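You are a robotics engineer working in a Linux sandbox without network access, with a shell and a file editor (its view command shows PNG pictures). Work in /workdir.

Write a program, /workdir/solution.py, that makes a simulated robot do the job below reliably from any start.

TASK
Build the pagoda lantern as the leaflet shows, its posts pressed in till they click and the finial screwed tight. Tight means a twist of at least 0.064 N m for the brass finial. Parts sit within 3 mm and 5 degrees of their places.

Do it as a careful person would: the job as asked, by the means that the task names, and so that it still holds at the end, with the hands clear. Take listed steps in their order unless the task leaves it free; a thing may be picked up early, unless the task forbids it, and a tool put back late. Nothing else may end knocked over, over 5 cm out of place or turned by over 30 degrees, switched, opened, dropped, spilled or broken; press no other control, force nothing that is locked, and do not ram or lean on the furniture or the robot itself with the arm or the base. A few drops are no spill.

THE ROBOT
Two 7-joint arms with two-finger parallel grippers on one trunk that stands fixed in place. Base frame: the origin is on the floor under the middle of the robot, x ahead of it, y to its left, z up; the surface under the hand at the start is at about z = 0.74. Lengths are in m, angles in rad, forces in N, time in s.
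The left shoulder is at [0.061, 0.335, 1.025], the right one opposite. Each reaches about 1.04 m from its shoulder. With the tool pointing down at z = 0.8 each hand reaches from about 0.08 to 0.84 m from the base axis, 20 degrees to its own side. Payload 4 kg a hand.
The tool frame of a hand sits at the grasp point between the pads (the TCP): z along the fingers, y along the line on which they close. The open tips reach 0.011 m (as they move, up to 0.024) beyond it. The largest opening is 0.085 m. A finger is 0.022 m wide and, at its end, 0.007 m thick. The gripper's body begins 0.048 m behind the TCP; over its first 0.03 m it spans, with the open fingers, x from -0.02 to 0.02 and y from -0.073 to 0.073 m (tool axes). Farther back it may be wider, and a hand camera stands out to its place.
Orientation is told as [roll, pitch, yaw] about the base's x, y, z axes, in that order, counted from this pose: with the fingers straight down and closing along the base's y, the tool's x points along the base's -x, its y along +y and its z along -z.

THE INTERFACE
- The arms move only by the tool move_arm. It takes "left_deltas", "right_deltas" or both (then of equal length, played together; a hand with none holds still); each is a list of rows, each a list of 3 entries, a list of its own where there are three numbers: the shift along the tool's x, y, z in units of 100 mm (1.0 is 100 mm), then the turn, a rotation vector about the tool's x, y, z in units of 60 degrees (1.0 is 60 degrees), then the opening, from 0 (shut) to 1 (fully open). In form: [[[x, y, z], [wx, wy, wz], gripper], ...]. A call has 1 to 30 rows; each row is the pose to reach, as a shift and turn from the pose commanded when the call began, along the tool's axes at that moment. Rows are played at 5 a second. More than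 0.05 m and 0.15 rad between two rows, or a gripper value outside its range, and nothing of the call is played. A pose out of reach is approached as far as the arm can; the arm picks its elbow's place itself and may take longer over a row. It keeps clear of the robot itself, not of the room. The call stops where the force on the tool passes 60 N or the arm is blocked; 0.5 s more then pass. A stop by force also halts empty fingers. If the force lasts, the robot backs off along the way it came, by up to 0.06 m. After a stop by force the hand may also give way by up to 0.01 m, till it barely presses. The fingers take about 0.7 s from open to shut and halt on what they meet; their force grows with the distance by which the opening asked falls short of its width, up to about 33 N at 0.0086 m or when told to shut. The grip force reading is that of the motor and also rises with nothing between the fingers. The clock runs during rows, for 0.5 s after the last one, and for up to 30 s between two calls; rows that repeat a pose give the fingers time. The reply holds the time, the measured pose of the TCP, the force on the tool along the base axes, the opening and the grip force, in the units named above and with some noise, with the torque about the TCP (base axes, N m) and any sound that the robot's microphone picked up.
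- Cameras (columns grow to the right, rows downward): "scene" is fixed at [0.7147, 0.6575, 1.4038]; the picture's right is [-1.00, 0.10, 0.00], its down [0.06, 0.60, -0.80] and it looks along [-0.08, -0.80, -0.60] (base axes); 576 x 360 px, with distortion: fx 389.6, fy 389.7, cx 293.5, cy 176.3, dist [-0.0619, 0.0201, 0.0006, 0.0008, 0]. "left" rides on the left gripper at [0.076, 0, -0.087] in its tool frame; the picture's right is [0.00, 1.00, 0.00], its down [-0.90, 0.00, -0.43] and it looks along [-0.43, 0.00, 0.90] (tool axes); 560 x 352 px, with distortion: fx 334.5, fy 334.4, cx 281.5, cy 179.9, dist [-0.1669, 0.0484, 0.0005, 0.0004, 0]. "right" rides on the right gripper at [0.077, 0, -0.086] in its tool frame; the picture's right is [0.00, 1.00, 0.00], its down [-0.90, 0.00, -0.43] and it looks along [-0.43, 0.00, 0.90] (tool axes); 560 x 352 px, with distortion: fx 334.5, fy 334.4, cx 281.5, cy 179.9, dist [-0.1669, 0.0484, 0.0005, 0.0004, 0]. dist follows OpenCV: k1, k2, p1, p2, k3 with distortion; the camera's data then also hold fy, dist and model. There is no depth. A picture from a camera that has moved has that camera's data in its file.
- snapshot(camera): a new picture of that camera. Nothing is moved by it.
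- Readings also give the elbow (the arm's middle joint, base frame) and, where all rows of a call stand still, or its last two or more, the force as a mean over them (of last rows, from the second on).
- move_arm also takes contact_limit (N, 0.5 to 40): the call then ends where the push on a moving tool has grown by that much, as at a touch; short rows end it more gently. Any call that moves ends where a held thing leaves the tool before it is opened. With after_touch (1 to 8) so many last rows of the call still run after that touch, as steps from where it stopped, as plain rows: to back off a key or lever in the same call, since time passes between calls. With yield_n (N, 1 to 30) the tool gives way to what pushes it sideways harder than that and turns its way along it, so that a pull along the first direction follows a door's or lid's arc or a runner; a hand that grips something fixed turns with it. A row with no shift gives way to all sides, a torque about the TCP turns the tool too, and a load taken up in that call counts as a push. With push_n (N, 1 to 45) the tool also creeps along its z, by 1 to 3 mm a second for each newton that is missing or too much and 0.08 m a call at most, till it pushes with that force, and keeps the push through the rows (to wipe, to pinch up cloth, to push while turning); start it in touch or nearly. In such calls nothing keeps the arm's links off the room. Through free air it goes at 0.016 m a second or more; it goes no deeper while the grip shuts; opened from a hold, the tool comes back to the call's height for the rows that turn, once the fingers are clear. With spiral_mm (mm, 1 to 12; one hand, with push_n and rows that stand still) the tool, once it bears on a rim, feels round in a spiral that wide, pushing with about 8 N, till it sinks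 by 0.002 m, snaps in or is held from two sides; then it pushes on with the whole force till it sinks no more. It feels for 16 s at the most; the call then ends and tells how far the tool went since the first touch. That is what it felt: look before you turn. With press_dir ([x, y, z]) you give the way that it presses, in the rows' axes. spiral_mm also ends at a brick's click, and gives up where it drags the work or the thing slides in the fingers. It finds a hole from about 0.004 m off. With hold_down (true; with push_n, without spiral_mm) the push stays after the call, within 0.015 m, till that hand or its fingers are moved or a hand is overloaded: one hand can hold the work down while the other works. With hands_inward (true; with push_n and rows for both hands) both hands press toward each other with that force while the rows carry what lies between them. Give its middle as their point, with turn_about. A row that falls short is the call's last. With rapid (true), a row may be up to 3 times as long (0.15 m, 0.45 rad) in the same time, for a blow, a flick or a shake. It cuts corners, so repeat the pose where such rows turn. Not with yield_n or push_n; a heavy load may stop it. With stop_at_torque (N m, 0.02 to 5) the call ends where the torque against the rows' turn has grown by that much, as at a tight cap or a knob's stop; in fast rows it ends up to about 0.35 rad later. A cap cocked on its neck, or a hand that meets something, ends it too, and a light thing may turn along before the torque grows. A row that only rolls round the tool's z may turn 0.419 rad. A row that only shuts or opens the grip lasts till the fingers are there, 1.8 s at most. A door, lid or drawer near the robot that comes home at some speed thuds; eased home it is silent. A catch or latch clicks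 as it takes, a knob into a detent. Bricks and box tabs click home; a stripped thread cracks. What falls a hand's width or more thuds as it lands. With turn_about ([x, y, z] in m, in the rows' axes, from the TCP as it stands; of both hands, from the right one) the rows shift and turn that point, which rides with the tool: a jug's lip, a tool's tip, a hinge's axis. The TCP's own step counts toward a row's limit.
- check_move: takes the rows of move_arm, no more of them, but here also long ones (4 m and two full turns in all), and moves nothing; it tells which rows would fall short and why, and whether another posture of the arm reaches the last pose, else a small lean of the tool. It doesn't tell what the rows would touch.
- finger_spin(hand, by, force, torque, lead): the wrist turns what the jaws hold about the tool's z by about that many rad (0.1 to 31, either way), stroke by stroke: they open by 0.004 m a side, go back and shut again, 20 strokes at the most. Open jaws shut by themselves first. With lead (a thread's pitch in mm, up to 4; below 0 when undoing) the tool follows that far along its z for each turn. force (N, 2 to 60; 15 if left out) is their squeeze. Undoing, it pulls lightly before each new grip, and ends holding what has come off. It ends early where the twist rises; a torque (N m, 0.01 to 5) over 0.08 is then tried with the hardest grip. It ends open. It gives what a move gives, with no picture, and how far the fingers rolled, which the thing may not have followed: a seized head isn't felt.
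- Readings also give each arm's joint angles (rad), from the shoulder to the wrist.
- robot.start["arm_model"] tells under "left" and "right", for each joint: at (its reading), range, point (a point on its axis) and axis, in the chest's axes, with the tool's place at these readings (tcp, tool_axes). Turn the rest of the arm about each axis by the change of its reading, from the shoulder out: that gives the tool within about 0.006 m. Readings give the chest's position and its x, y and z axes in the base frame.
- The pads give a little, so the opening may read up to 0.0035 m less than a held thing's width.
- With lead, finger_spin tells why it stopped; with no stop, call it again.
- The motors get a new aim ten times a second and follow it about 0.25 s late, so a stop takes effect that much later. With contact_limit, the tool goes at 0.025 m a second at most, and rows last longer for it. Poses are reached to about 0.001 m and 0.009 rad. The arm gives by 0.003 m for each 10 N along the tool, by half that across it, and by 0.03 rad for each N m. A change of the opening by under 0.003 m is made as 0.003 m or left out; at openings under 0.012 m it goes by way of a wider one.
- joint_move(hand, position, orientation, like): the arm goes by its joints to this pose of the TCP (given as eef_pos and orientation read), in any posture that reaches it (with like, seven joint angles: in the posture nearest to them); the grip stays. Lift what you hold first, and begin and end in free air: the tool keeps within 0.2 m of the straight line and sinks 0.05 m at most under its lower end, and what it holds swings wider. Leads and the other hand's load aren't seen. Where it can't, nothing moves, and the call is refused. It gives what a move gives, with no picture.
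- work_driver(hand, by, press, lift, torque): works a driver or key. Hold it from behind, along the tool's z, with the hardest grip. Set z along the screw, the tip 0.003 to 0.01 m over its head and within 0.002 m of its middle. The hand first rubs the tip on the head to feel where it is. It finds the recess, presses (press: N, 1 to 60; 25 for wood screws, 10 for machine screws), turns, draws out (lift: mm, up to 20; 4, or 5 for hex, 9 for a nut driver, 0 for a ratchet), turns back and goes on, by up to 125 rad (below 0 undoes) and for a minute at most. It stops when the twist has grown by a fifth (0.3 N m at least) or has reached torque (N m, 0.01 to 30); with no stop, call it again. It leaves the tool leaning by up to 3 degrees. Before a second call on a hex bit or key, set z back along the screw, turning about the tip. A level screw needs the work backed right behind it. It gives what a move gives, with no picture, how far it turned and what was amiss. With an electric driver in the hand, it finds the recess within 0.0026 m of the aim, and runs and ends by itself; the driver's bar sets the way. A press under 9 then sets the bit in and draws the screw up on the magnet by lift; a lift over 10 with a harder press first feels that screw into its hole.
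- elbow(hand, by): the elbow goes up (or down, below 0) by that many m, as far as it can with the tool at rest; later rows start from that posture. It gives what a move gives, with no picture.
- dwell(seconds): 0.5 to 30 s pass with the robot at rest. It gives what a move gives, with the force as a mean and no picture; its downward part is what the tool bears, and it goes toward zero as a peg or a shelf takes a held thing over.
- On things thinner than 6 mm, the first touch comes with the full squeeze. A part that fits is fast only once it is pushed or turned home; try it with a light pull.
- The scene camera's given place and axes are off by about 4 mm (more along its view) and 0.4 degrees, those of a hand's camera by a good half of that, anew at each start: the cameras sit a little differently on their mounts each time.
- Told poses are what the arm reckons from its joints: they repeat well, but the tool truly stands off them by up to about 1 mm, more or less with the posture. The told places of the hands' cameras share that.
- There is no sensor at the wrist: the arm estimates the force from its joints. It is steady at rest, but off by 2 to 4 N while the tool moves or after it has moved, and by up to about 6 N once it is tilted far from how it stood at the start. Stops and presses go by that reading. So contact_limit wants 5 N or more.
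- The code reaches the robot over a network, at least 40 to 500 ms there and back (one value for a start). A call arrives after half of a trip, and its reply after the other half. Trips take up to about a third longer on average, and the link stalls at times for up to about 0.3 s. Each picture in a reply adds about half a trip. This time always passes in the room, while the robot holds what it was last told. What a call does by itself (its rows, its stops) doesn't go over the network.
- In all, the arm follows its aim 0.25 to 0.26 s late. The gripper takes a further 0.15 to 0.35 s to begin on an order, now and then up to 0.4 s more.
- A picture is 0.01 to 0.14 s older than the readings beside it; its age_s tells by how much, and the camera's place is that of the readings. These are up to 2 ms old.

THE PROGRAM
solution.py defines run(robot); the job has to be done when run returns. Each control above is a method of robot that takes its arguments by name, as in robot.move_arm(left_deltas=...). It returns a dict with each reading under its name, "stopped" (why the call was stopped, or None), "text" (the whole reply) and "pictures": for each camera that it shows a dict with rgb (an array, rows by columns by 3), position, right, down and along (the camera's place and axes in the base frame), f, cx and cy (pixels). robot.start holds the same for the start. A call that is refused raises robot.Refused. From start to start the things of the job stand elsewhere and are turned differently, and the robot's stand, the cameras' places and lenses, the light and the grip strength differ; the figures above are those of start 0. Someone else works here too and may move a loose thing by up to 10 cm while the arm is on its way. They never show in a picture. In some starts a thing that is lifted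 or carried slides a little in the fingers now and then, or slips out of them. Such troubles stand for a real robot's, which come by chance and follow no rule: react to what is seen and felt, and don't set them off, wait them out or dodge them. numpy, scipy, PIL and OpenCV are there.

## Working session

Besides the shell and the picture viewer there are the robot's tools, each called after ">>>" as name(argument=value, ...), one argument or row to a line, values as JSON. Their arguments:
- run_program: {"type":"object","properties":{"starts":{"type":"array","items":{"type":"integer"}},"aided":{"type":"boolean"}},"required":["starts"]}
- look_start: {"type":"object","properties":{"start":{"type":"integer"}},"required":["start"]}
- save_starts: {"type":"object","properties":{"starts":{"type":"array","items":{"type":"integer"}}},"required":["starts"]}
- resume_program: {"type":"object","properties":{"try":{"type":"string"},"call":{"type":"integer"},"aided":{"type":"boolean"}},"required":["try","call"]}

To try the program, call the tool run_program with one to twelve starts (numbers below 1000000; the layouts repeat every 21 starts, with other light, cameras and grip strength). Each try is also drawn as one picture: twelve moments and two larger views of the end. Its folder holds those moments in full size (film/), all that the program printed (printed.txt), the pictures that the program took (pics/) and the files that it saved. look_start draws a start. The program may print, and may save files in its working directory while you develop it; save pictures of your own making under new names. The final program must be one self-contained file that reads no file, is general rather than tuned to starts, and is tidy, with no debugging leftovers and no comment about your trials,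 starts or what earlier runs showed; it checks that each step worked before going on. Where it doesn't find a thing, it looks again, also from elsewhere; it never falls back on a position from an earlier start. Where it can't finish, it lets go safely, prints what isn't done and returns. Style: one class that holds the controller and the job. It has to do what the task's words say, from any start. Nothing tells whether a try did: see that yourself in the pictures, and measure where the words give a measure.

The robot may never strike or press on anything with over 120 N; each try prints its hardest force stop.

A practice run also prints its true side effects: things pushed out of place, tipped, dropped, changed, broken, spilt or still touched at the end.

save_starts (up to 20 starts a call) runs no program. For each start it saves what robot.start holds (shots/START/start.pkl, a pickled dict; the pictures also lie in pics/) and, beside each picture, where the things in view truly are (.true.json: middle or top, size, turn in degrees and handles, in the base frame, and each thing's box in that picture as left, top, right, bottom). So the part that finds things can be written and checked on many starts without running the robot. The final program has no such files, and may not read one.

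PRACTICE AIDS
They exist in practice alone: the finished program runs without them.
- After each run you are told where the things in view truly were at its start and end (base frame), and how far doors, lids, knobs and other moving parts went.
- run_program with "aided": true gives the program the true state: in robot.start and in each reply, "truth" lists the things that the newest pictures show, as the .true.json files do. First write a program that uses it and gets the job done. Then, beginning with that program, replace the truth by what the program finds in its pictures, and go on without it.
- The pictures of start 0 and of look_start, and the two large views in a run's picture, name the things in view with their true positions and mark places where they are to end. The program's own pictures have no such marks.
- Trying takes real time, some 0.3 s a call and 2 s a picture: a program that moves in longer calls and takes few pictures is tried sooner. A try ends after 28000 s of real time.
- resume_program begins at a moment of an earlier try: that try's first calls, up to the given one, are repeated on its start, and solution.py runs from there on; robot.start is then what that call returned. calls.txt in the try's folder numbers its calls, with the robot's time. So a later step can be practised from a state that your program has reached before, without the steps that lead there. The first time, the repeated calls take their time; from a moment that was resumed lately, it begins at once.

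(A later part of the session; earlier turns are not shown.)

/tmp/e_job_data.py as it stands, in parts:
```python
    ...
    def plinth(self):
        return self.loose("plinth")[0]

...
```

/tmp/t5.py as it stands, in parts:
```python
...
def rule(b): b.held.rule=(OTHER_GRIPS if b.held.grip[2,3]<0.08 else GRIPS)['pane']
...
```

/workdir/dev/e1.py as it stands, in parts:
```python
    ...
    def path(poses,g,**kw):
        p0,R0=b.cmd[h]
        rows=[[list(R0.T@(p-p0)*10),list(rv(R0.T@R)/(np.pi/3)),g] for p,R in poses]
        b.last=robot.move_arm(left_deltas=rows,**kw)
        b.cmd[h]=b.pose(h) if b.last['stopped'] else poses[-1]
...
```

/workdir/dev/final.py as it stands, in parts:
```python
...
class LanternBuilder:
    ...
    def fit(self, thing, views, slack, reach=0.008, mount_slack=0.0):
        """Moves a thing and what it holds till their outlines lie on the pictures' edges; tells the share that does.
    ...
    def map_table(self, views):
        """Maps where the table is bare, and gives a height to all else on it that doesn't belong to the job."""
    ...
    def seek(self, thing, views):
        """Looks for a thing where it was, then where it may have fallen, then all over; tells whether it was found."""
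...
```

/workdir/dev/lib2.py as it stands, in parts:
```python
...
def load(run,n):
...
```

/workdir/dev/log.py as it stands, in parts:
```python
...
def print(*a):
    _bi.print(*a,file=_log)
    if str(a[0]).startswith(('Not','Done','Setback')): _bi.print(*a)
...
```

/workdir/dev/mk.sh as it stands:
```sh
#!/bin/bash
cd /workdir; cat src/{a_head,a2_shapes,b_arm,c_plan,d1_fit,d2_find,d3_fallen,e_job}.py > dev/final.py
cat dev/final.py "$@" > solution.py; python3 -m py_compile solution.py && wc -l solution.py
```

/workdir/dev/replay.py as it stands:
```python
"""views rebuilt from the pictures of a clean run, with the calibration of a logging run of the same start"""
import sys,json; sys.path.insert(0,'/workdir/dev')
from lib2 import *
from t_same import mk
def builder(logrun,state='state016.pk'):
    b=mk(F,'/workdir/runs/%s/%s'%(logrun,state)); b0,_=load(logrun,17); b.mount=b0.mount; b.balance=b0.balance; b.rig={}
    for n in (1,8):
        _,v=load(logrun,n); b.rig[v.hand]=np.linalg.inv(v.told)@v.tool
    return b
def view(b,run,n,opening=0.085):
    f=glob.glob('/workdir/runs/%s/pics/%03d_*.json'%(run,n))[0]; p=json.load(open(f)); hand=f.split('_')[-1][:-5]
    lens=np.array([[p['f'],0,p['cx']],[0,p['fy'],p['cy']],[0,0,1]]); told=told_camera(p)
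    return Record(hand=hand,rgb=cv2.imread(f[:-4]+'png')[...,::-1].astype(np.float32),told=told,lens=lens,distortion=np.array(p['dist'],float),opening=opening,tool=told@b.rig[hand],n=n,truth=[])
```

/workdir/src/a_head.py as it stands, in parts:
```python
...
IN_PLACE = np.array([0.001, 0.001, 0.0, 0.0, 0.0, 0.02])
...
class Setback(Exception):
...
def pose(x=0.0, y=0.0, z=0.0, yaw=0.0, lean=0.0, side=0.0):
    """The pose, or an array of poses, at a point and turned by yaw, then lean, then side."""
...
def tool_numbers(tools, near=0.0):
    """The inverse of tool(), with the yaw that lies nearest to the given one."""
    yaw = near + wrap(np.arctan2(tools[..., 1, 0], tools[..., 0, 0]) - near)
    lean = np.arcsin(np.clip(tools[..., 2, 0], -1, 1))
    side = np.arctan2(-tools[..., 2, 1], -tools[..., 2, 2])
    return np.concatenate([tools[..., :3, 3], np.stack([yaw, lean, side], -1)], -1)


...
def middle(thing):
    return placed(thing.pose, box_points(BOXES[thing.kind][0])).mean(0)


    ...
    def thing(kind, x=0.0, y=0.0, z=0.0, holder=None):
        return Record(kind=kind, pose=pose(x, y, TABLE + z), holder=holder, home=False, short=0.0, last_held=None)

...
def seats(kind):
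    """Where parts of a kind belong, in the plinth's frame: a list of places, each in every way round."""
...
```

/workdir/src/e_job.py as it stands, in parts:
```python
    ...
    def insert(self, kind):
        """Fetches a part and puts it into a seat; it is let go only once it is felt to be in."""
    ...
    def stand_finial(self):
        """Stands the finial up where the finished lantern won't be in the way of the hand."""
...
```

```bash
cd /workdir; cat dev/lib2.py; cat dev/t_same.py | head -40
```

```text
import sys,pickle,os,glob
os.environ['OMP_NUM_THREADS']='1'
sys.path.insert(0,'/workdir/dev')
import numpy as np, cv2
np.set_printoptions(suppress=True,linewidth=200,precision=4)
import final as F
from final import *
def load(run,n):
    d=pickle.load(open('/workdir/runs/%s/v%03d.pkl'%(run,n),'rb'))
    v=Record(**d['view']); v.rgb=v.rgb.astype(np.float32)
    b=LanternBuilder.__new__(LanternBuilder)
    b.things=[Record(kind=k,pose=p,holder=h,home=m,last_held=None,short=0) for k,p,h,m in d['things']]
    for t in b.things:
        if t.holder is not None: t.holder=b.things[t.holder]
    b.plinth=b.things[0]; b.mount=d['mount']; b.balance=d['balance']; b.reading={'time_s':d['time']}
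    b.held=d['held'] and Record(hand=v.hand,thing=b.things[d['held'][0]],grip=d['held'][1])
    return b,v
def draw(b,v,things,scale=2,col=(0,0,255)):
    im=cv2.resize(v.rgb.astype(np.uint8)[...,::-1],None,fx=scale,fy=scale,interpolation=cv2.INTER_CUBIC).copy()
    m=b.outline(v,things)
    for p in m.pixels: cv2.circle(im,tuple(int(x) for x in ((p+.5)*scale-.5).round()),1,col,-1)
    return im
"""old and new planners must give the same plans on stored states"""
import sys,os,glob,pickle,time
os.environ['OMP_NUM_THREADS']='1'; sys.path.insert(0,'/workdir/dev')
import numpy as np, final as N, final_038 as O
from multiprocessing import Pool
def mk(M,f):
    st=pickle.load(open(f,'rb')); b=M.LanternBuilder.__new__(M.LanternBuilder)
    b.things=[M.Record(kind=k,pose=p,holder=h,home=m,last_held=None,short=0) for k,p,h,m in st['things']]
    for t in b.things:
        if t.holder is not None: t.holder=b.things[t.holder]
    b.plinth=b.things[0]; b.clutter=st['clutter']; b.bare=st['bare']; b.shoulder=st['shoulder']; b.reach=M.REACH; b.held=None
    return b
def summary(M,f):
    b=mk(M,f); out=[]; t0=time.process_time()
    h,things=b.rehearse(b.plinth.pose); out.append(h)
    for kind in ('post','votive','pane','roof','finial'):
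        parts=b.loose(kind,b.things)
        if not parts: continue
        p=b.next_plan(parts,b.things); out+= [p.cost,*p.grip.ravel()] if p else [np.inf]
    fin=b.loose('finial',b.things)
    if fin:
        later=[t for t in things if t.kind!='finial']
        so,c=b.stopovers(fin[0],b.plinth.pose@M.seats('finial')[0],later)
        for th in (later,b.things):
            p=b.plan([fin[0]],so,th,c); out+=[p.cost,*p.grip.ravel()] if p else [np.inf]
    return np.array(out),time.process_time()-t0
def one(f):
    (a,ta),(b,tb)=summary(O,f),summary(N,f)
    same=a.shape==b.shape and np.allclose(a,b,atol=1e-6)
    return f.split('/')[-2:],same,round(ta,1),round(tb,1),'' if same else ([round(x,1) for x in a if x>1.01],[round(x,1) for x in b if x>1.01])
if __name__=='__main__':
    fs=sorted(glob.glob('/workdir/runs/03[57]_*/state016.pk')+glob.glob('/workdir/runs/027_*/state016.pk'))
    with Pool(4) as p:
        for r in p.imap(one,fs): print(*r)
```

```bash
cd /workdir; python3 dev/mkresume.py 052_start181 37 stop; dev/mk.sh dev/log.py dev/resume_tail.py; for r in 031_start91:42 026_start54:59 042_start140:71; do d=${r%:*}; n=${r#*:}; grep -n "fit v$n " runs/$d/log.txt; python3 - <<E
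import pickle
d=pickle.load(open('/workdir/runs/$d/v%03d.pkl'%$n,'rb')); print('$d',d['time'])
t=d['time']
import re
for l in open('/workdir/runs/$d/calls.txt'):
    m=re.findall(r'[\d.]+',l)
    if len(m)>1 and abs(float(m[1])-t)<2: print(l.strip()[:120])
E
done; head -3 runs/031_start91/calls.txt
```

```text
1605 solution.py
100: 458.5   fit v42 plinth q 0.81 d [-0.2 -0.   0. ] err [-0.5  0.2  0.5] tilt 0
031_start91 458.5
196 458.5 s move_arm
197 458.8 s snapshot
124: 508.8   fit v59 plinth q 0.73 d [-0.1 -0.3  0. ] err [ 1.1 -0.   0.5] tilt 0
026_start54 508.8
244 508.8 s move_arm
245 509.0 s snapshot
246 510.4 s move_arm
149: 574.1   fit v71 pane q 0.48 d [-4.4  1.4  1.6] err [0.2 4.6 2.4] tilt 11
150: 574.1   fit v71 pane q 0.40 d [-1.9  4.9  3.1] err [ 10.3 -15.5   4.9] tilt 11
151: 574.1   fit v71 pane q 0.45 d [-0.3 -1.3  0. ] err [ 6.1 -8.4 41.2] tilt 11
152: 574.1   fit v71 plinth q 0.79 d [-0.6 -0.1  0. ] err [ 0.3 -0.5  0.5] tilt 0
042_start140 574.1
286 574.1 s move_arm
287 574.1 s snapshot
288 575.8 s move_arm
1 7.3 s joint_move
2 14.5 s joint_move
3 19.0 s move_arm
```

>>> resume_program(
  try="051_start181",
  call=170,
  aided=true,
)

```text
start 181: the program ran to its end; ended at 408 s after 18 calls; force stops 0; side effects: none; picture: runs/055_start181/film.png
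truly, at the start (base frame, m): lantern plinth middle [0.595, -0.105, 0.756], turned -92.0 degrees; fretwork pane middle [0.6, 0.17, 0.793], turned -4.0 degrees; fretwork pane middle [0.597, 0.12, 0.793], turned -4.0 degrees; fretwork pane middle [0.593, 0.07, 0.793], turned -4.0 degrees; fretwork pane middle [0.59, 0.02, 0.793], turned -4.0 degrees; pink votive middle [0.813, 0.135, 0.77], turned -135.0 degrees; pagoda roof middle [0.773, -0.263, 0.784], turned -90.0 degrees; grooved post middle [0.564, -0.321, 0.808], turned -85.0 degrees; grooved post middle [0.569, -0.381, 0.808], turned -85.0 degrees; grooved post middle [0.629, -0.375, 0.808], turned -85.0 degrees; grooved post middle [0.624, -0.316, 0.808], turned -85.0 degrees; brass finial middle [0.713, -0.042, 0.754], turned -106.0 degrees; pane block middle [0.595, 0.095, 0.753], turned -94.0 degrees; post block middle [0.597, -0.348, 0.751], turned -85.0 degrees; drip pan middle [0.61, -0.488, 0.765], turned -90.0 degrees; drip pan middle [0.61, -0.575, 0.765], turned -90.0 degrees
truly, at the end (base frame, m): lantern plinth middle [0.595, -0.106, 0.756], turned -92.0 degrees; fretwork pane middle [0.6, 0.17, 0.793], turned -4.0 degrees; fretwork pane middle [0.597, 0.12, 0.793], turned -4.0 degrees; fretwork pane middle [0.645, -0.108, 0.811], turned 88.0 degrees; fretwork pane middle [0.59, 0.018, 0.793], turned -4.0 degrees; pink votive middle [0.596, -0.106, 0.794], turned -165.0 degrees; pagoda roof middle [0.773, -0.263, 0.784], turned -90.0 degrees; grooved post middle [0.647, -0.057, 0.811], turned -93.0 degrees; grooved post middle [0.643, -0.157, 0.811], turned -93.0 degrees; grooved post middle [0.547, -0.054, 0.811], turned -93.0 degrees; grooved post middle [0.543, -0.154, 0.811], turned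 -92.0 degrees; brass finial middle [0.705, 0.211, 0.76], turned 99.0 degrees; pane block middle [0.595, 0.095, 0.753], turned -94.0 degrees; post block middle [0.596, -0.348, 0.751], turned -85.0 degrees; lantern leaflet middle [1.003, -0.046, 0.873], turned -101.0 degrees; plain brass cup middle [0.785, -0.455, 0.771], turned -90.0 degrees
Done with the held part
```

```bash
cd /workdir; cat runs/055_start181/log.txt; python3 dev/mkresume.py 031_start91 42 stop; dev/mk.sh dev/log.py dev/resume_tail.py
```

```text
 375.8   fit v1 pane q 0.54 d [-1.  -0.4 -0. ] err [ 9.8 -1.8 43.6] tilt 13
 381.1 descend short 42.5 off [ 0.3 -0.6]
 382.3 push 6 F [-0.3, -0.8, 7.2]
 384.4 push 6 F [-1.5, -1.4, -1.0]
 394.6   fit v2 pane q 0.69 d [0.1 1.2 0. ] err [1.4 0.5 0. ] tilt 1
 394.6 regrip_pane op 0.0033
 394.6   fit v2 plinth q 0.86 d [ 2.1 -0.1  0. ] err [0.7 0.7 0.5] tilt 0
 405.0 descend short -0.1 off [ 0.4 -0.5]
 405.0 lower pane short -0.1 [0.645, -0.112, 0.835, 1.536, 0.197, 0.007]
 408.1   fit v3 plinth q 0.88 d [-0.1  0.3  0. ] err [0.6 0.9 0.5] tilt 0
 408.1   fit v3 pane q 0.99 d [-0.2 -0.8 -0. ] err [ 0.3  0.4 -0. ] tilt 0
Done with the held part
1605 solution.py
```

>>> resume_program(
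  try="031_start91",
  call=197,
  aided=true,
)

```text
start 91: the program ran to its end; ended at 502 s after 21 calls; force stops 0; side effects: none; picture: runs/056_start91/film.png
truly, at the start (base frame, m): lantern plinth middle [0.676, 0.069, 0.756], turned -84.0 degrees; fretwork pane middle [0.614, 0.348, 0.793], turned -8.0 degrees; fretwork pane middle [0.607, 0.298, 0.793], turned -8.0 degrees; fretwork pane middle [0.599, 0.249, 0.793], turned -8.0 degrees; fretwork pane middle [0.592, 0.199, 0.793], turned -8.0 degrees; pink votive middle [0.718, 0.296, 0.77], turned 146.0 degrees; pagoda roof middle [0.743, -0.141, 0.784], turned -78.0 degrees; grooved post middle [0.538, -0.167, 0.808], turned -88.0 degrees; grooved post middle [0.541, -0.227, 0.808], turned -88.0 degrees; grooved post middle [0.601, -0.224, 0.808], turned -88.0 degrees; grooved post middle [0.598, -0.165, 0.808], turned -88.0 degrees; brass finial middle [0.79, 0.242, 0.754], turned -110.0 degrees; pane block middle [0.603, 0.273, 0.753], turned -98.0 degrees; post block middle [0.569, -0.196, 0.751], turned -88.0 degrees; drip pan middle [0.61, -0.338, 0.765], turned -90.0 degrees; drip pan middle [0.61, -0.425, 0.765], turned -90.0 degrees
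truly, at the end (base frame, m): lantern plinth middle [0.677, 0.069, 0.756], turned -85.0 degrees; fretwork pane middle [0.727, 0.074, 0.811], turned -85.0 degrees; fretwork pane middle [0.606, 0.298, 0.793], turned -8.0 degrees; fretwork pane middle [0.681, 0.02, 0.811], turned 5.0 degrees; fretwork pane middle [0.592, 0.199, 0.793], turned -8.0 degrees; pink votive middle [0.677, 0.069, 0.794], turned 149.0 degrees; pagoda roof middle [0.743, -0.141, 0.784], turned -78.0 degrees; grooved post middle [0.731, 0.024, 0.811], turned 4.0 degrees; grooved post middle [0.722, 0.124, 0.811], turned 4.0 degrees; grooved post middle [0.632, 0.015, 0.811], turned -85.0 degrees; grooved post middle [0.622, 0.114, 0.811], turned -84.0 degrees; brass finial middle [0.543, -0.007, 0.754], turned 157.0 degrees; post block middle [0.569, -0.196, 0.751], turned -88.0 degrees; drip pan middle [0.61, -0.425, 0.765], turned -90.0 degrees; drip pan middle [0.61, -0.512, 0.765], turned -90.0 degrees; pane block middle [0.603, 0.273, 0.753], turned -98.0 degrees
Done with the held part
```

```bash
cd /workdir; cat runs/056_start91/log.txt; python3 dev/mkresume.py 026_start54 59 stop; dev/mk.sh dev/log.py dev/resume_tail.py
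```

```text
 461.8   fit v1 pane q 0.38 d [0.4 0.8 0. ] err [  1.  -11.3  42. ] tilt 13
 468.0 descend short 41.3 off [ 1.3 -0.2]
 469.4 push 6 F [4.9, -0.5, 6.3]
 471.5 push 6 F [2.3, 0.1, 2.0]
 483.3   fit v2 pane q 0.67 d [ 1.5 -0.3 -0. ] err [-0.4 -0.9  0.8] tilt 0
 483.3 regrip_pane op 0.0032
 483.3   fit v2 plinth q 0.90 d [-0.4 -0.1  0. ] err [-0.7  0.1  0.5] tilt 0
 498.3 descend short 0.2 off [-0.1 -1.2]
 498.3 lower pane short 0.2 [0.677, 0.019, 0.834, 0.079, 0.096, -0.005]
 501.6   fit v3 plinth q 0.85 d [-0.   0.2  0. ] err [-0.8  0.3  0.5] tilt 0
 501.6   fit v3 pane q 0.99 d [-0.6 -0.  -0. ] err [-0.9 -0.5 -0. ] tilt 0
Done with the held part
1605 solution.py
```

>>> resume_program(
  try="026_start54",
  call=245,
  aided=true,
)

```text
start 54: the program ran to its end; ended at 545 s after 18 calls; force stops 0; side effects: none; picture: runs/057_start54/film.png
truly, at the start (base frame, m): lantern plinth middle [0.651, 0.014, 0.756], turned -175.0 degrees; fretwork pane middle [0.646, 0.305, 0.793], turned -7.0 degrees; fretwork pane middle [0.639, 0.256, 0.793], turned -7.0 degrees; fretwork pane middle [0.633, 0.206, 0.793], turned -7.0 degrees; fretwork pane middle [0.627, 0.156, 0.793], turned -7.0 degrees; pink votive middle [0.785, 0.02, 0.77], turned -6.0 degrees; pagoda roof middle [0.836, -0.179, 0.784], turned -88.0 degrees; grooved post middle [0.611, -0.136, 0.808], turned -69.0 degrees; grooved post middle [0.633, -0.192, 0.808], turned -69.0 degrees; grooved post middle [0.689, -0.17, 0.808], turned -69.0 degrees; grooved post middle [0.667, -0.114, 0.808], turned -69.0 degrees; brass finial middle [0.693, -0.285, 0.754], turned -83.0 degrees; post block middle [0.65, -0.153, 0.751], turned -69.0 degrees; pane block middle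 [0.636, 0.231, 0.753], turned -97.0 degrees; drip pan middle [0.66, -0.388, 0.765], turned -90.0 degrees; drip pan middle [0.66, -0.475, 0.765], turned -90.0 degrees
truly, at the end (base frame, m): lantern plinth middle [0.651, 0.014, 0.756], turned -175.0 degrees; fretwork pane middle [0.647, 0.063, 0.811], turned 5.0 degrees; fretwork pane middle [0.602, 0.009, 0.811], turned -85.0 degrees; fretwork pane middle [0.656, -0.036, 0.811], turned 5.0 degrees; fretwork pane middle [0.701, 0.017, 0.811], turned -85.0 degrees; pink votive middle [0.652, 0.014, 0.794], turned -24.0 degrees; pagoda roof middle [0.836, -0.179, 0.784], turned -88.0 degrees; grooved post middle [0.697, 0.068, 0.811], turned 5.0 degrees; grooved post middle [0.705, -0.032, 0.811], turned -85.0 degrees; grooved post middle [0.605, -0.04, 0.811], turned -85.0 degrees; grooved post middle [0.597, 0.06, 0.811], turned -85.0 degrees; brass finial middle [0.693, -0.285, 0.754], turned -83.0 degrees; pane block middle [0.636, 0.231, 0.753], turned -97.0 degrees; post block middle [0.649, -0.153, 0.751], turned -69.0 degrees; drip pan middle [0.66, -0.475, 0.765], turned -90.0 degrees; drip pan middle [0.66, -0.388, 0.765], turned -90.0 degrees
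Done with the held part
```

```bash
cd /workdir; cat runs/057_start54/log.txt; python3 dev/mkresume.py 042_start140 71 stop; dev/mk.sh dev/log.py dev/resume_tail.py
```

```text
 511.7   fit v1 pane q 0.27 d [-2.   0.8 -0. ] err [  1.5 -10.2  24.9] tilt 14
 518.0 descend short 23.7 off [1.2 1. ]
 519.3 push 6 F [0.0, -1.2, 4.9]
 521.4 push 6 F [1.0, -0.7, 0.5]
 531.6   fit v2 pane q 1.00 d [-0.9  0.7 -0. ] err [0.9 0.8 0.6] tilt 0
 531.6 regrip_pane op 0.0033
 531.6   fit v2 plinth q 0.78 d [-0.3 -0.2 -0. ] err [ 1.  -0.   0.5] tilt 0
 541.3 descend short 0.2 off [ 0.7 -0.1]
 541.3 lower pane short 0.2 [0.647, 0.064, 0.855, 0.084, 0.199, -0.005]
 544.5   fit v3 plinth q 0.85 d [ 0.1 -0.3  0. ] err [ 1.1 -0.4  0.5] tilt 0
 544.5   fit v3 pane q 0.98 d [ 0.4 -0.1 -0. ] err [ 1.5  0.4 -0. ] tilt 0
Done with the held part
1605 solution.py
```

>>> resume_program(
  try="042_start140",
  call=287,
  aided=true,
)

```text
start 140: the program ran to its end; ended at 611 s after 21 calls; force stops 0; side effects: none; picture: runs/058_start140/film.png
truly, at the start (base frame, m): lantern plinth middle [0.722, 0.076, 0.756], turned 174.0 degrees; fretwork pane middle [0.624, 0.348, 0.793], turned -6.0 degrees; fretwork pane middle [0.619, 0.299, 0.793], turned -6.0 degrees; fretwork pane middle [0.615, 0.249, 0.793], turned -6.0 degrees; fretwork pane middle [0.61, 0.199, 0.793], turned -6.0 degrees; pink votive middle [0.848, 0.182, 0.77], turned 171.0 degrees; pagoda roof middle [0.747, -0.119, 0.784], turned -91.0 degrees; grooved post middle [0.552, -0.136, 0.808], turned -97.0 degrees; grooved post middle [0.545, -0.196, 0.808], turned -97.0 degrees; grooved post middle [0.604, -0.203, 0.808], turned -97.0 degrees; grooved post middle [0.611, -0.143, 0.808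], turned -97.0 degrees; brass finial middle [0.551, 0.093, 0.754], turned 121.0 degrees; post block middle [0.578, -0.169, 0.751], turned -97.0 degrees; drip pan middle [0.61, -0.338, 0.765], turned -90.0 degrees; pane block middle [0.617, 0.274, 0.753], turned -96.0 degrees; drip pan middle [0.61, -0.425, 0.765], turned -90.0 degrees
truly, at the end (base frame, m): lantern plinth middle [0.71, 0.083, 0.756], turned -163.0 degrees; fretwork pane middle [0.724, 0.035, 0.811], turned 18.0 degrees; fretwork pane middle [0.623, 0.296, 0.793], turned -3.0 degrees; fretwork pane middle [0.695, 0.131, 0.811], turned 18.0 degrees; fretwork pane middle [0.758, 0.097, 0.811], turned -73.0 degrees; pink votive middle [0.71, 0.083, 0.794], turned -110.0 degrees; pagoda roof middle [0.747, -0.119, 0.784], turned -91.0 degrees; grooved post middle [0.647, 0.116, 0.811], turned -74.0 degrees; grooved post middle [0.743, 0.145, 0.811], turned -73.0 degrees; grooved post middle [0.677, 0.02, 0.811], turned -74.0 degrees; grooved post middle [0.772, 0.05, 0.811], turned -73.0 degrees; brass finial middle [0.78, 0.332, 0.76], turned 113.0 degrees; pane block middle [0.622, 0.271, 0.753], turned -93.0 degrees; drip pan middle [0.61, -0.425, 0.765], turned -90.0 degrees; drip pan middle [0.61, -0.512, 0.765], turned -90.0 degrees; lantern leaflet middle [1.005, 0.132, 0.873], turned -86.0 degrees
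Done with the held part
```

```bash
cd /workdir; cat runs/058_start140/log.txt; dev/mk.sh; python3 dev/lint.py | head -3; nproc; ls runs/052_start175 | grep -v '^v' ; ls runs/051_start175/pics | tr '\n' ' '
```

```text
 576.8   fit v1 pane q 0.22 d [-4.6 -0.4 -0. ] err [ 1.6 -7.2 41.3] tilt 11
 581.9 descend short 42.7 off [0.4 0.3]
 583.1 push 6 F [-2.5, 3.1, 5.9]
 584.9 push 6 F [0.7, 0.7, -0.9]
 595.2   fit v2 pane q 0.86 d [-1.3 -0.8  0. ] err [ 1.1  0.5 -0.8] tilt 0
 595.2 regrip_pane op 0.0032
 595.2   fit v2 plinth q 0.82 d [-0.3  0.2  0. ] err [ 0.5 -0.1  0.5] tilt 0
 608.2 descend short -0.7 off [0.1 0. ]
 608.2 lower pane short -0.7 [0.695, 0.13, 0.837, 0.313, 0.197, 0.004]
 611.3   fit v3 plinth q 0.77 d [-0.3 -0.3 -0. ] err [ 0.2 -0.4  0.5] tilt 0
 611.3   fit v3 pane q 0.99 d [ 0.7  0.3 -0. ] err [ 1.1 -0.4 -0. ] tilt 0
Done with the held part
1514 solution.py
unused run 1513
unused __init__ 363
unused local free_seats {'self'}
2
calls.txt
film
film.png
log.txt
map016.png
map071.png
map085.png
pics
printed.txt
q.txt
solution.py
state016.pk
state071.pk
state085.pk
000_left.json 000_left.png 000_right.json 000_right.png 000_scene.json 000_scene.png 006_right.json 006_right.png 009_right.json 009_right.png 011_right.json 011_right.png 014_right.json 014_right.png 018_left.json 018_left.png 020_left.json 020_left.png 023_left.json 023_left.png 025_left.json 025_left.png 028_left.json 028_left.png 030_left.json 030_left.png 033_left.json 033_left.png 035_left.json 035_left.png 042_right.json 042_right.png 045_right.json 045_right.png 047_right.json 047_right.png 050_right.json 050_right.png 058_left.json 058_left.png 063_left.json 063_left.png 068_left.json 068_left.png 070_left.json 070_left.png 073_left.json 073_left.png 075_left.json 075_left.png 079_right.json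 079_right.png 081_right.json 081_right.png 083_right.json 083_right.png 086_right.json 086_right.png 090_left.json 090_left.png 092_left.json 092_left.png 095_left.json 095_left.png 097_left.json 097_left.png 102_left.json 102_left.png 106_left.json 106_left.png 109_left.json 109_left.png 126_left.json 126_left.png 130_left.json 130_left.png 133_left.json 133_left.png 154_right.json 154_right.png 158_right.json 158_right.png 160_right.json 160_right.png 176_right.json 176_right.png 180_right.json 180_right.png 182_right.json 182_right.png 202_left.json 202_left.png 206_left.json 206_left.png 208_left.json 208_left.png 215_left.json 215_left.png 218_left.json 218_left.png 222_left.json 222_left.png 225_left.json 225_left.png 234_left.json 234_left.png 236_left.json 236_left.png 241_left.json 241_left.png 243_left.json 243_left.png 253_left.json 253_left.png 255_left.json 255_left.png 259_left.json 259_left.png 261_left.json 261_left.png 271_left.json 271_left.png 279_left.json 279_left.png 284_left.json 284_left.png 286_left.json 286_left.png 298_left.json 298_left.png 303_right.json 303_right.png 306_right.json 306_right.png 311_right.json 311_right.png 313_right.json 313_right.png 321_right.json 321_right.png 324_right.json 324_right.png 326_right.json 326_right.png 328_right.json 328_right.png 331_right.json 331_right.png 335_left.json 335_left.png 337_left.json 337_left.png 339_left.json 339_left.png 341_left.json 341_left.png 343_left.json 343_left.png 345_left.json 345_left.png 348_left.json 348_left.png 350_left.json 350_left.png 353_right.json 353_right.png 355_right.json 355_right.png 357_right.json 357_right.png 359_right.json 359_right.png 361_right.json 361_right.png 363_right.json 363_right.png 366_right.json 366_right.png 368_right.json 368_right.png 371_left.json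 371_left.png 373_left.json 373_left.png 375_left.json 375_left.png 377_left.json 377_left.png 379_left.json 379_left.png 381_left.json 381_left.png 383_left.json 383_left.png 386_left.json 386_left.png 389_right.json 389_right.png 391_right.json 391_right.png 393_right.json 393_right.png 395_right.json 395_right.png 397_right.json 397_right.png 399_right.json 399_right.png 401_right.json 401_right.png 407_right.json 407_right.png 410_left.json 410_left.png 412_left.json 412_left.png 414_left.json 414_left.png 419_left.json 419_left.png 421_left.json 421_left.png 424_left.json 424_left.png 426_left.json 426_left.png 428_left.json 428_left.png 431_right.json 431_right.png 433_right.json 433_right.png 435_right.json 435_right.png 437_right.json 437_right.png 
```

```bash
cd /workdir; cat dev/t_job.py; cat runs/051_start175/printed.txt; cat runs/051_start185/printed.txt; cat runs/051_start174/printed.txt; ls /tmp/*.py
```

```text
# dry run of the whole job against an ideal robot, to test the planning
import sys,time,types; sys.path.insert(0,'/workdir/dev')
from truthworld import *
M=types.ModuleType('M'); exec(''.join(open(f'/workdir/src/{n}.py').read() for n in('a_head','b_arm','c_plan','d_truth','e_job')),M.__dict__)
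from scipy.spatial.transform import Rotation as Rot
V=len(sys.argv)>1
class Dry(M.LanternBuilder):
    rows=0
    def call(s,control,**k):
        if control=='move_arm':
            key=[x for x in k if x.endswith('deltas')][0]; R=k[key]; s.rows+=len(R)+3
            p=np.array([[0,0,0]]+[r[0] for r in R])/10; w=Rot.from_rotvec(np.array([[0,0,0]]+[r[1] for r in R])*np.pi/3)
            assert np.linalg.norm(np.diff(p,axis=0),axis=1).max()<0.05 and (w[:-1].inv()*w[1:]).magnitude().max()<0.15,(w[:-1].inv()*w[1:]).magnitude().max()
            h=key[:-7]; T=np.eye(4); T[:3,:3]=w[-1].as_matrix(); T[:3,3]=p[-1]; s.now[h]=s.aim[h]@T
                T[:3,:3]=w[i].as_matrix(); T[:3,3]=p[i]
                if not np.isfinite(s.strain(h,s.aim[h]@T)): print('   !! unreachable',h,M.tool_numbers(s.aim[h]@T).round(2)); break
        s.reading={'text':'','left_joint angles':[0.5]*7,'right_joint angles':[0.5]*7}
        return False
    def measured(s,h): return s.now[h]
    def feel(s,h,t,*a): s.play(h,s.line(h,s.aim[h],t)); return False
    def lower(s,g,e=0): s.move(s.held.hand,g@s.held.grip); return 0
    def jaws(s,h,o): s.opening[h]=o; return 0.027
    def holding(s): return True
    def look(s,h): pass
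    def locate(s,*a): return True
    def inspect(s,*a): pass
    def check_above(s,*a): pass
    def tighten(s,h): return True
    def take(s,p):
        s.log.append('%s%s:%.1f'%(p.thing.kind[:3],p.hand[0].upper(),p.cost)); r=super().take(p)
        if V: print(p.thing.kind,p.hand,M.tool_numbers(s.aim[p.hand]).round(2),end=' -> ')
        return r
    def let_go(s):
        if V: print(M.tool_numbers(s.aim[s.held.hand]).round(2))
        super().let_go()
    def twisted(s,h): return False
    def begin(s):
        for h in M.HANDS: s.aim[h]=s.now[h]=s.rest_pose(h)
        import cv2
        m=np.zeros(M.MAP_SIZE,np.uint8); c=np.argwhere(s.heights(s.things)>0.74)[:,::-1]
        cv2.fillConvexPoly(m,cv2.convexHull(c.astype(np.int32)),1); s.bare=m>0; s.bare[140:290,300:545]=1
for i in map(int,sys.argv[1:]) if V else range(20):
    Dry.now={h:np.eye(4) for h in M.HANDS}; b=Dry(Fake(i)); b.log=[]; b.things=world(M,i); t=time.time(); p0=b.plinth.pose.copy()
    b.build()
    print(i,' '.join(b.log),'| moved %.0fmm %.2f'%(M.distance(p0,b.plinth.pose)*1e3,M.wrap(M.yaw_of(b.plinth.pose)-M.yaw_of(p0))),'rows',b.rows,'%.0fs'%(time.time()-t))
Setback: the finial slipped out of the fingers
Setback: the hands can't bring the finial to its place
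Setback: the hands can't bring the finial to its place
Setback: the hands can't bring the finial to its place
Setback: the hands can't bring the finial to its place
Setback: the hands can't bring the finial to its place
Setback: the hands can't bring the finial to its place
Setback: the hands can't bring the finial to its place
Not done: finial
Setback: the finial slipped out of the fingers
Setback: the hands can't bring the finial to its place
Setback: the hands can't bring the finial to its place
Setback: the hands can't bring the finial to its place
Setback: the hands can't bring the finial to its place
Setback: the hands can't bring the finial to its place
Setback: the hands can't bring the finial to its place
Setback: the hands can't bring the finial to its place
Not done: finial
Setback: the post slipped out of the fingers
Setback: the post is no longer where it was
Setback: the post is no longer where it was
Setback: the post is no longer where it was
Setback: the post is no longer where it was
Setback: the post is no longer where it was
Setback: the post is no longer where it was
Not done: roof, votive, finial, post, post, pane, pane, pane, pane
/tmp/a.py
/tmp/a2.py
/tmp/a3.py
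/tmp/a4.py
/tmp/a5.py
/tmp/a6.py
/tmp/a7.py
/tmp/a8.py
/tmp/e_job_data.py
/tmp/edit.py
/tmp/endm.py
/tmp/exp.py
/tmp/exp_old.py
/tmp/final_keep.py
/tmp/k.py
/tmp/p1.py
/tmp/s.py
/tmp/s2.py
/tmp/sum.py
/tmp/t.py
/tmp/t1.py
/tmp/t2.py
/tmp/t3.py
/tmp/t4.py
/tmp/t5.py
/tmp/t6.py
/tmp/v91.py
```

```bash
cd /workdir; cat > dev/t_tipdown.py <<'E'
"""dry run of stand_finial on the pictures after a real slip"""
import sys,time; sys.path.insert(0,'/workdir/dev')
from replay import *
def dry(b):
    def take(p):
        print('   take',p.thing.kind,p.hand,'cost %.1f'%p.cost,'ends' if p.rule.by_ends else '',tool_numbers(p.thing.pose@p.grip).round(3))
        b.held=Record(hand=p.hand,thing=p.thing,grip=p.grip); p.thing.holder=None; return True
    def down(g):
        t=b.held.thing; t.pose=g; print('   down',t.kind,middle(t).round(3),'up %.2f'%g[2,2],tool_numbers(g@b.held.grip).round(3)); b.held=None
    b.take=take; b.set_down=down
if __name__=='__main__':
  for st,ov,cl,at in ((175,(68,70,73,75,79,81,83,86),(90,92,95,97),63),(185,(64,66,69,71,75,77,79,82),(87,89,92,94),None)):
    if sys.argv[1:] and str(st) not in sys.argv: continue
    b=builder('052_start%d'%st); run='051_start%d'%st
    V=[view(b,run,n) for n in ov]; C=[view(b,run,n) for n in cl]
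    f=b.things[5]; f.last_held=middle(f)[:2]
    b.views_round=lambda h,t:C
    t0=time.process_time()
    print(st,b.seek(f,V),middle(f),f.pose[2,2],'plinth',b.plinth.pose[:2,3],'roof',b.things[1].pose[:2,3])
    b.map_table(V); pickle.dump(f.pose,open('/tmp/fin%d.pkl'%st,'wb'))
    dry(b); b.stand_finial(); print('   end',middle(f),f.pose[2,2],'cpu %.0f'%(time.process_time()-t0))
E
python3 dev/t_tipdown.py 175 & python3 dev/t_tipdown.py 185; wait
```

```text
175 True [0.7713 0.1661 0.7529] -0.5760295054817228 plinth [0.6765 0.0687] roof [ 0.7424 -0.1411]
   take finial left cost 15.5  [ 0.767  0.168  0.769 -0.458  0.385  0.   ]
   down finial [0.545 0.089 0.753] up 0.10 [ 0.55   0.084  0.768 -0.785 -0.33  -0.   ]
   take finial right cost 8.9  [ 0.54   0.094  0.766 -0.785  0.87  -0.   ]
   down finial [ 0.542 -0.098  0.76 ] up 1.00 [ 0.542 -0.086  0.769  1.571 -0.6   -0.   ]
   end [ 0.542 -0.098  0.76 ] 1.0 cpu 19
185 True [ 0.7424 -0.1107  0.7535] -0.5672618254316224 plinth [ 0.6439 -0.0101] roof [ 0.7722 -0.2049]
   take roof right cost 3.1  [ 0.77  -0.205  0.826  0.09   0.2   -0.   ]
   down roof [ 0.754 -0.274  0.755] up 1.00 [ 0.752 -0.274  0.826 -0.     0.2   -0.   ]
   take finial left cost 18.8  [ 0.741 -0.109  0.769 -1.074  0.526 -0.   ]
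   down finial [ 0.554 -0.334  0.755] up -0.57 [ 0.553 -0.332  0.77  -1.074  0.526 -0.   ]
   take finial right cost 14.6  [ 0.556 -0.338  0.769  2.068  0.374 -0.   ]
   down finial [ 0.574 -0.31   0.753] up 0.10 [ 0.58  -0.31   0.767  0.    -0.33   0.   ]
   take finial left cost 9.1  [ 0.566 -0.31   0.766  0.     0.87  -0.   ]
   down finial [0.728 0.242 0.76 ] up 1.00 [ 0.728  0.254  0.769  1.571 -0.6   -0.   ]
   end [0.728 0.242 0.76 ] 1.0 cpu 31
```

```bash
cd /workdir; cat > dev/t_seated.py <<'E'
import sys,time; sys.path.insert(0,'/workdir/dev')
from replay import *
run='051_start174'
ns=sorted(int(os.path.basename(f)[:3]) for f in glob.glob('/workdir/runs/%s/pics/*.png'%run))
print([n for n in ns if 60<n<200])
b=builder('052_start174')
V=[view(b,run,n) for n in ns if 136<=n<=153]
post=b.things[7]
for kind,t in (('post',post),('pane',b.things[11])):
  t.holder=None
  for seat in seats(kind):
    t.pose=b.plinth.pose@seat[0]; p=t.pose
    print(kind,p[:2,3],'q %.2f'%b.fit(t,V,IN_PLACE,0.003),(t.pose[:3,3]-p[:3,3])*1e3)
E
python3 dev/t_seated.py; sed -n 100,160p runs/051_start174/calls.txt | tr '\n' ';'; echo; sed -n 55,70p runs/051_start175/calls.txt | tr '\n' ';'; echo; sed -n 50,66p runs/051_start185/calls.txt | tr '\n' ';'
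```

```text
[74, 79, 81, 100, 104, 107, 125, 129, 131, 136, 138, 140, 143, 146, 148, 150, 153, 157, 159, 161, 163, 167, 170, 172, 174, 177, 180, 182, 184, 186, 192, 195, 197]
post [0.684  0.1746] q 0.05 [ 0.2483  1.6102 -0.    ]
post [0.5841 0.179 ] q 0.91 [-0.0162 -0.6251 -0.    ]
post [0.5797 0.0791] q 0.91 [-0.0402  0.0408 -0.    ]
post [0.6796 0.0747] q 0.96 [ 0.0581 -0.3163 -0.    ]
pane [0.6341 0.1768] q 0.17 [-0.5312 -0.8581 -0.    ]
pane [0.5819 0.1291] q 0.08 [ 0.5336 -0.8471 -0.    ]
pane [0.6297 0.0769] q 0.15 [ 1.2698 -2.0473 -0.    ]
pane [0.6818 0.1247] q 0.11 [ 2.0425  1.0936 -0.    ]
100 234.4 s move_arm;101 236.1 s move_arm;102 236.2 s snapshot;103 237.7 s move_arm;104 240.1 s move_arm;105 242.0 s move_arm;106 242.2 s snapshot;107 245.5 s move_arm;108 245.6 s snapshot;109 246.8 s move_arm;110 250.5 s move_arm;111 252.8 s move_arm;112 253.0 s snapshot;113 255.8 s move_arm;114 255.9 s snapshot;115 259.3 s move_arm;116 259.4 s snapshot;117 262.2 s move_arm;118 262.4 s snapshot;119 264.9 s move_arm;120 269.4 s move_arm;121 269.6 s snapshot;122 272.4 s move_arm;123 272.6 s snapshot;124 275.9 s move_arm;125 276.1 s snapshot;126 278.8 s move_arm;127 279.0 s snapshot;128 293.9 s move_arm;129 298.6 s move_arm;130 298.8 s snapshot;131 302.1 s move_arm;132 302.2 s snapshot;133 304.7 s move_arm;134 304.9 s snapshot;135 308.1 s move_arm;136 308.2 s snapshot;137 320.3 s move_arm;138 322.6 s move_arm;139 322.7 s snapshot;140 326.4 s move_arm;141 328.3 s move_arm;142 328.4 s snapshot;143 331.3 s move_arm;144 331.5 s snapshot;145 334.8 s move_arm;146 335.1 s snapshot;147 337.9 s move_arm;148 338.0 s snapshot;149 340.9 s move_arm;150 345.6 s move_arm;151 345.8 s snapshot;152 348.5 s move_arm;153 348.7 s snapshot;154 352.0 s move_arm;155 352.2 s snapshot;156 355.0 s move_arm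;157 355.2 s snapshot;158 367.7 s move_arm;159 372.4 s move_arm;160 373.5 s move_arm;
55 151.2 s move_arm;56 151.3 s snapshot;57 154.0 s move_arm;58 154.2 s snapshot;59 156.7 s move_arm;60 160.9 s move_arm;61 161.1 s snapshot;62 163.8 s move_arm;63 163.9 s snapshot;64 167.2 s move_arm;65 167.4 s snapshot;66 170.1 s move_arm;67 170.2 s snapshot;68 184.1 s move_arm;69 188.5 s move_arm;70 188.7 s snapshot;
50 137.6 s move_arm;51 137.7 s snapshot;52 141.1 s move_arm;53 141.2 s snapshot;54 144.0 s move_arm;55 144.2 s snapshot;56 146.8 s move_arm;57 151.1 s move_arm;58 151.2 s snapshot;59 154.0 s move_arm;60 154.1 s snapshot;61 157.5 s move_arm;62 157.6 s snapshot;63 160.4 s move_arm;64 160.6 s snapshot;65 175.0 s move_arm;66 179.7 s move_arm;
```

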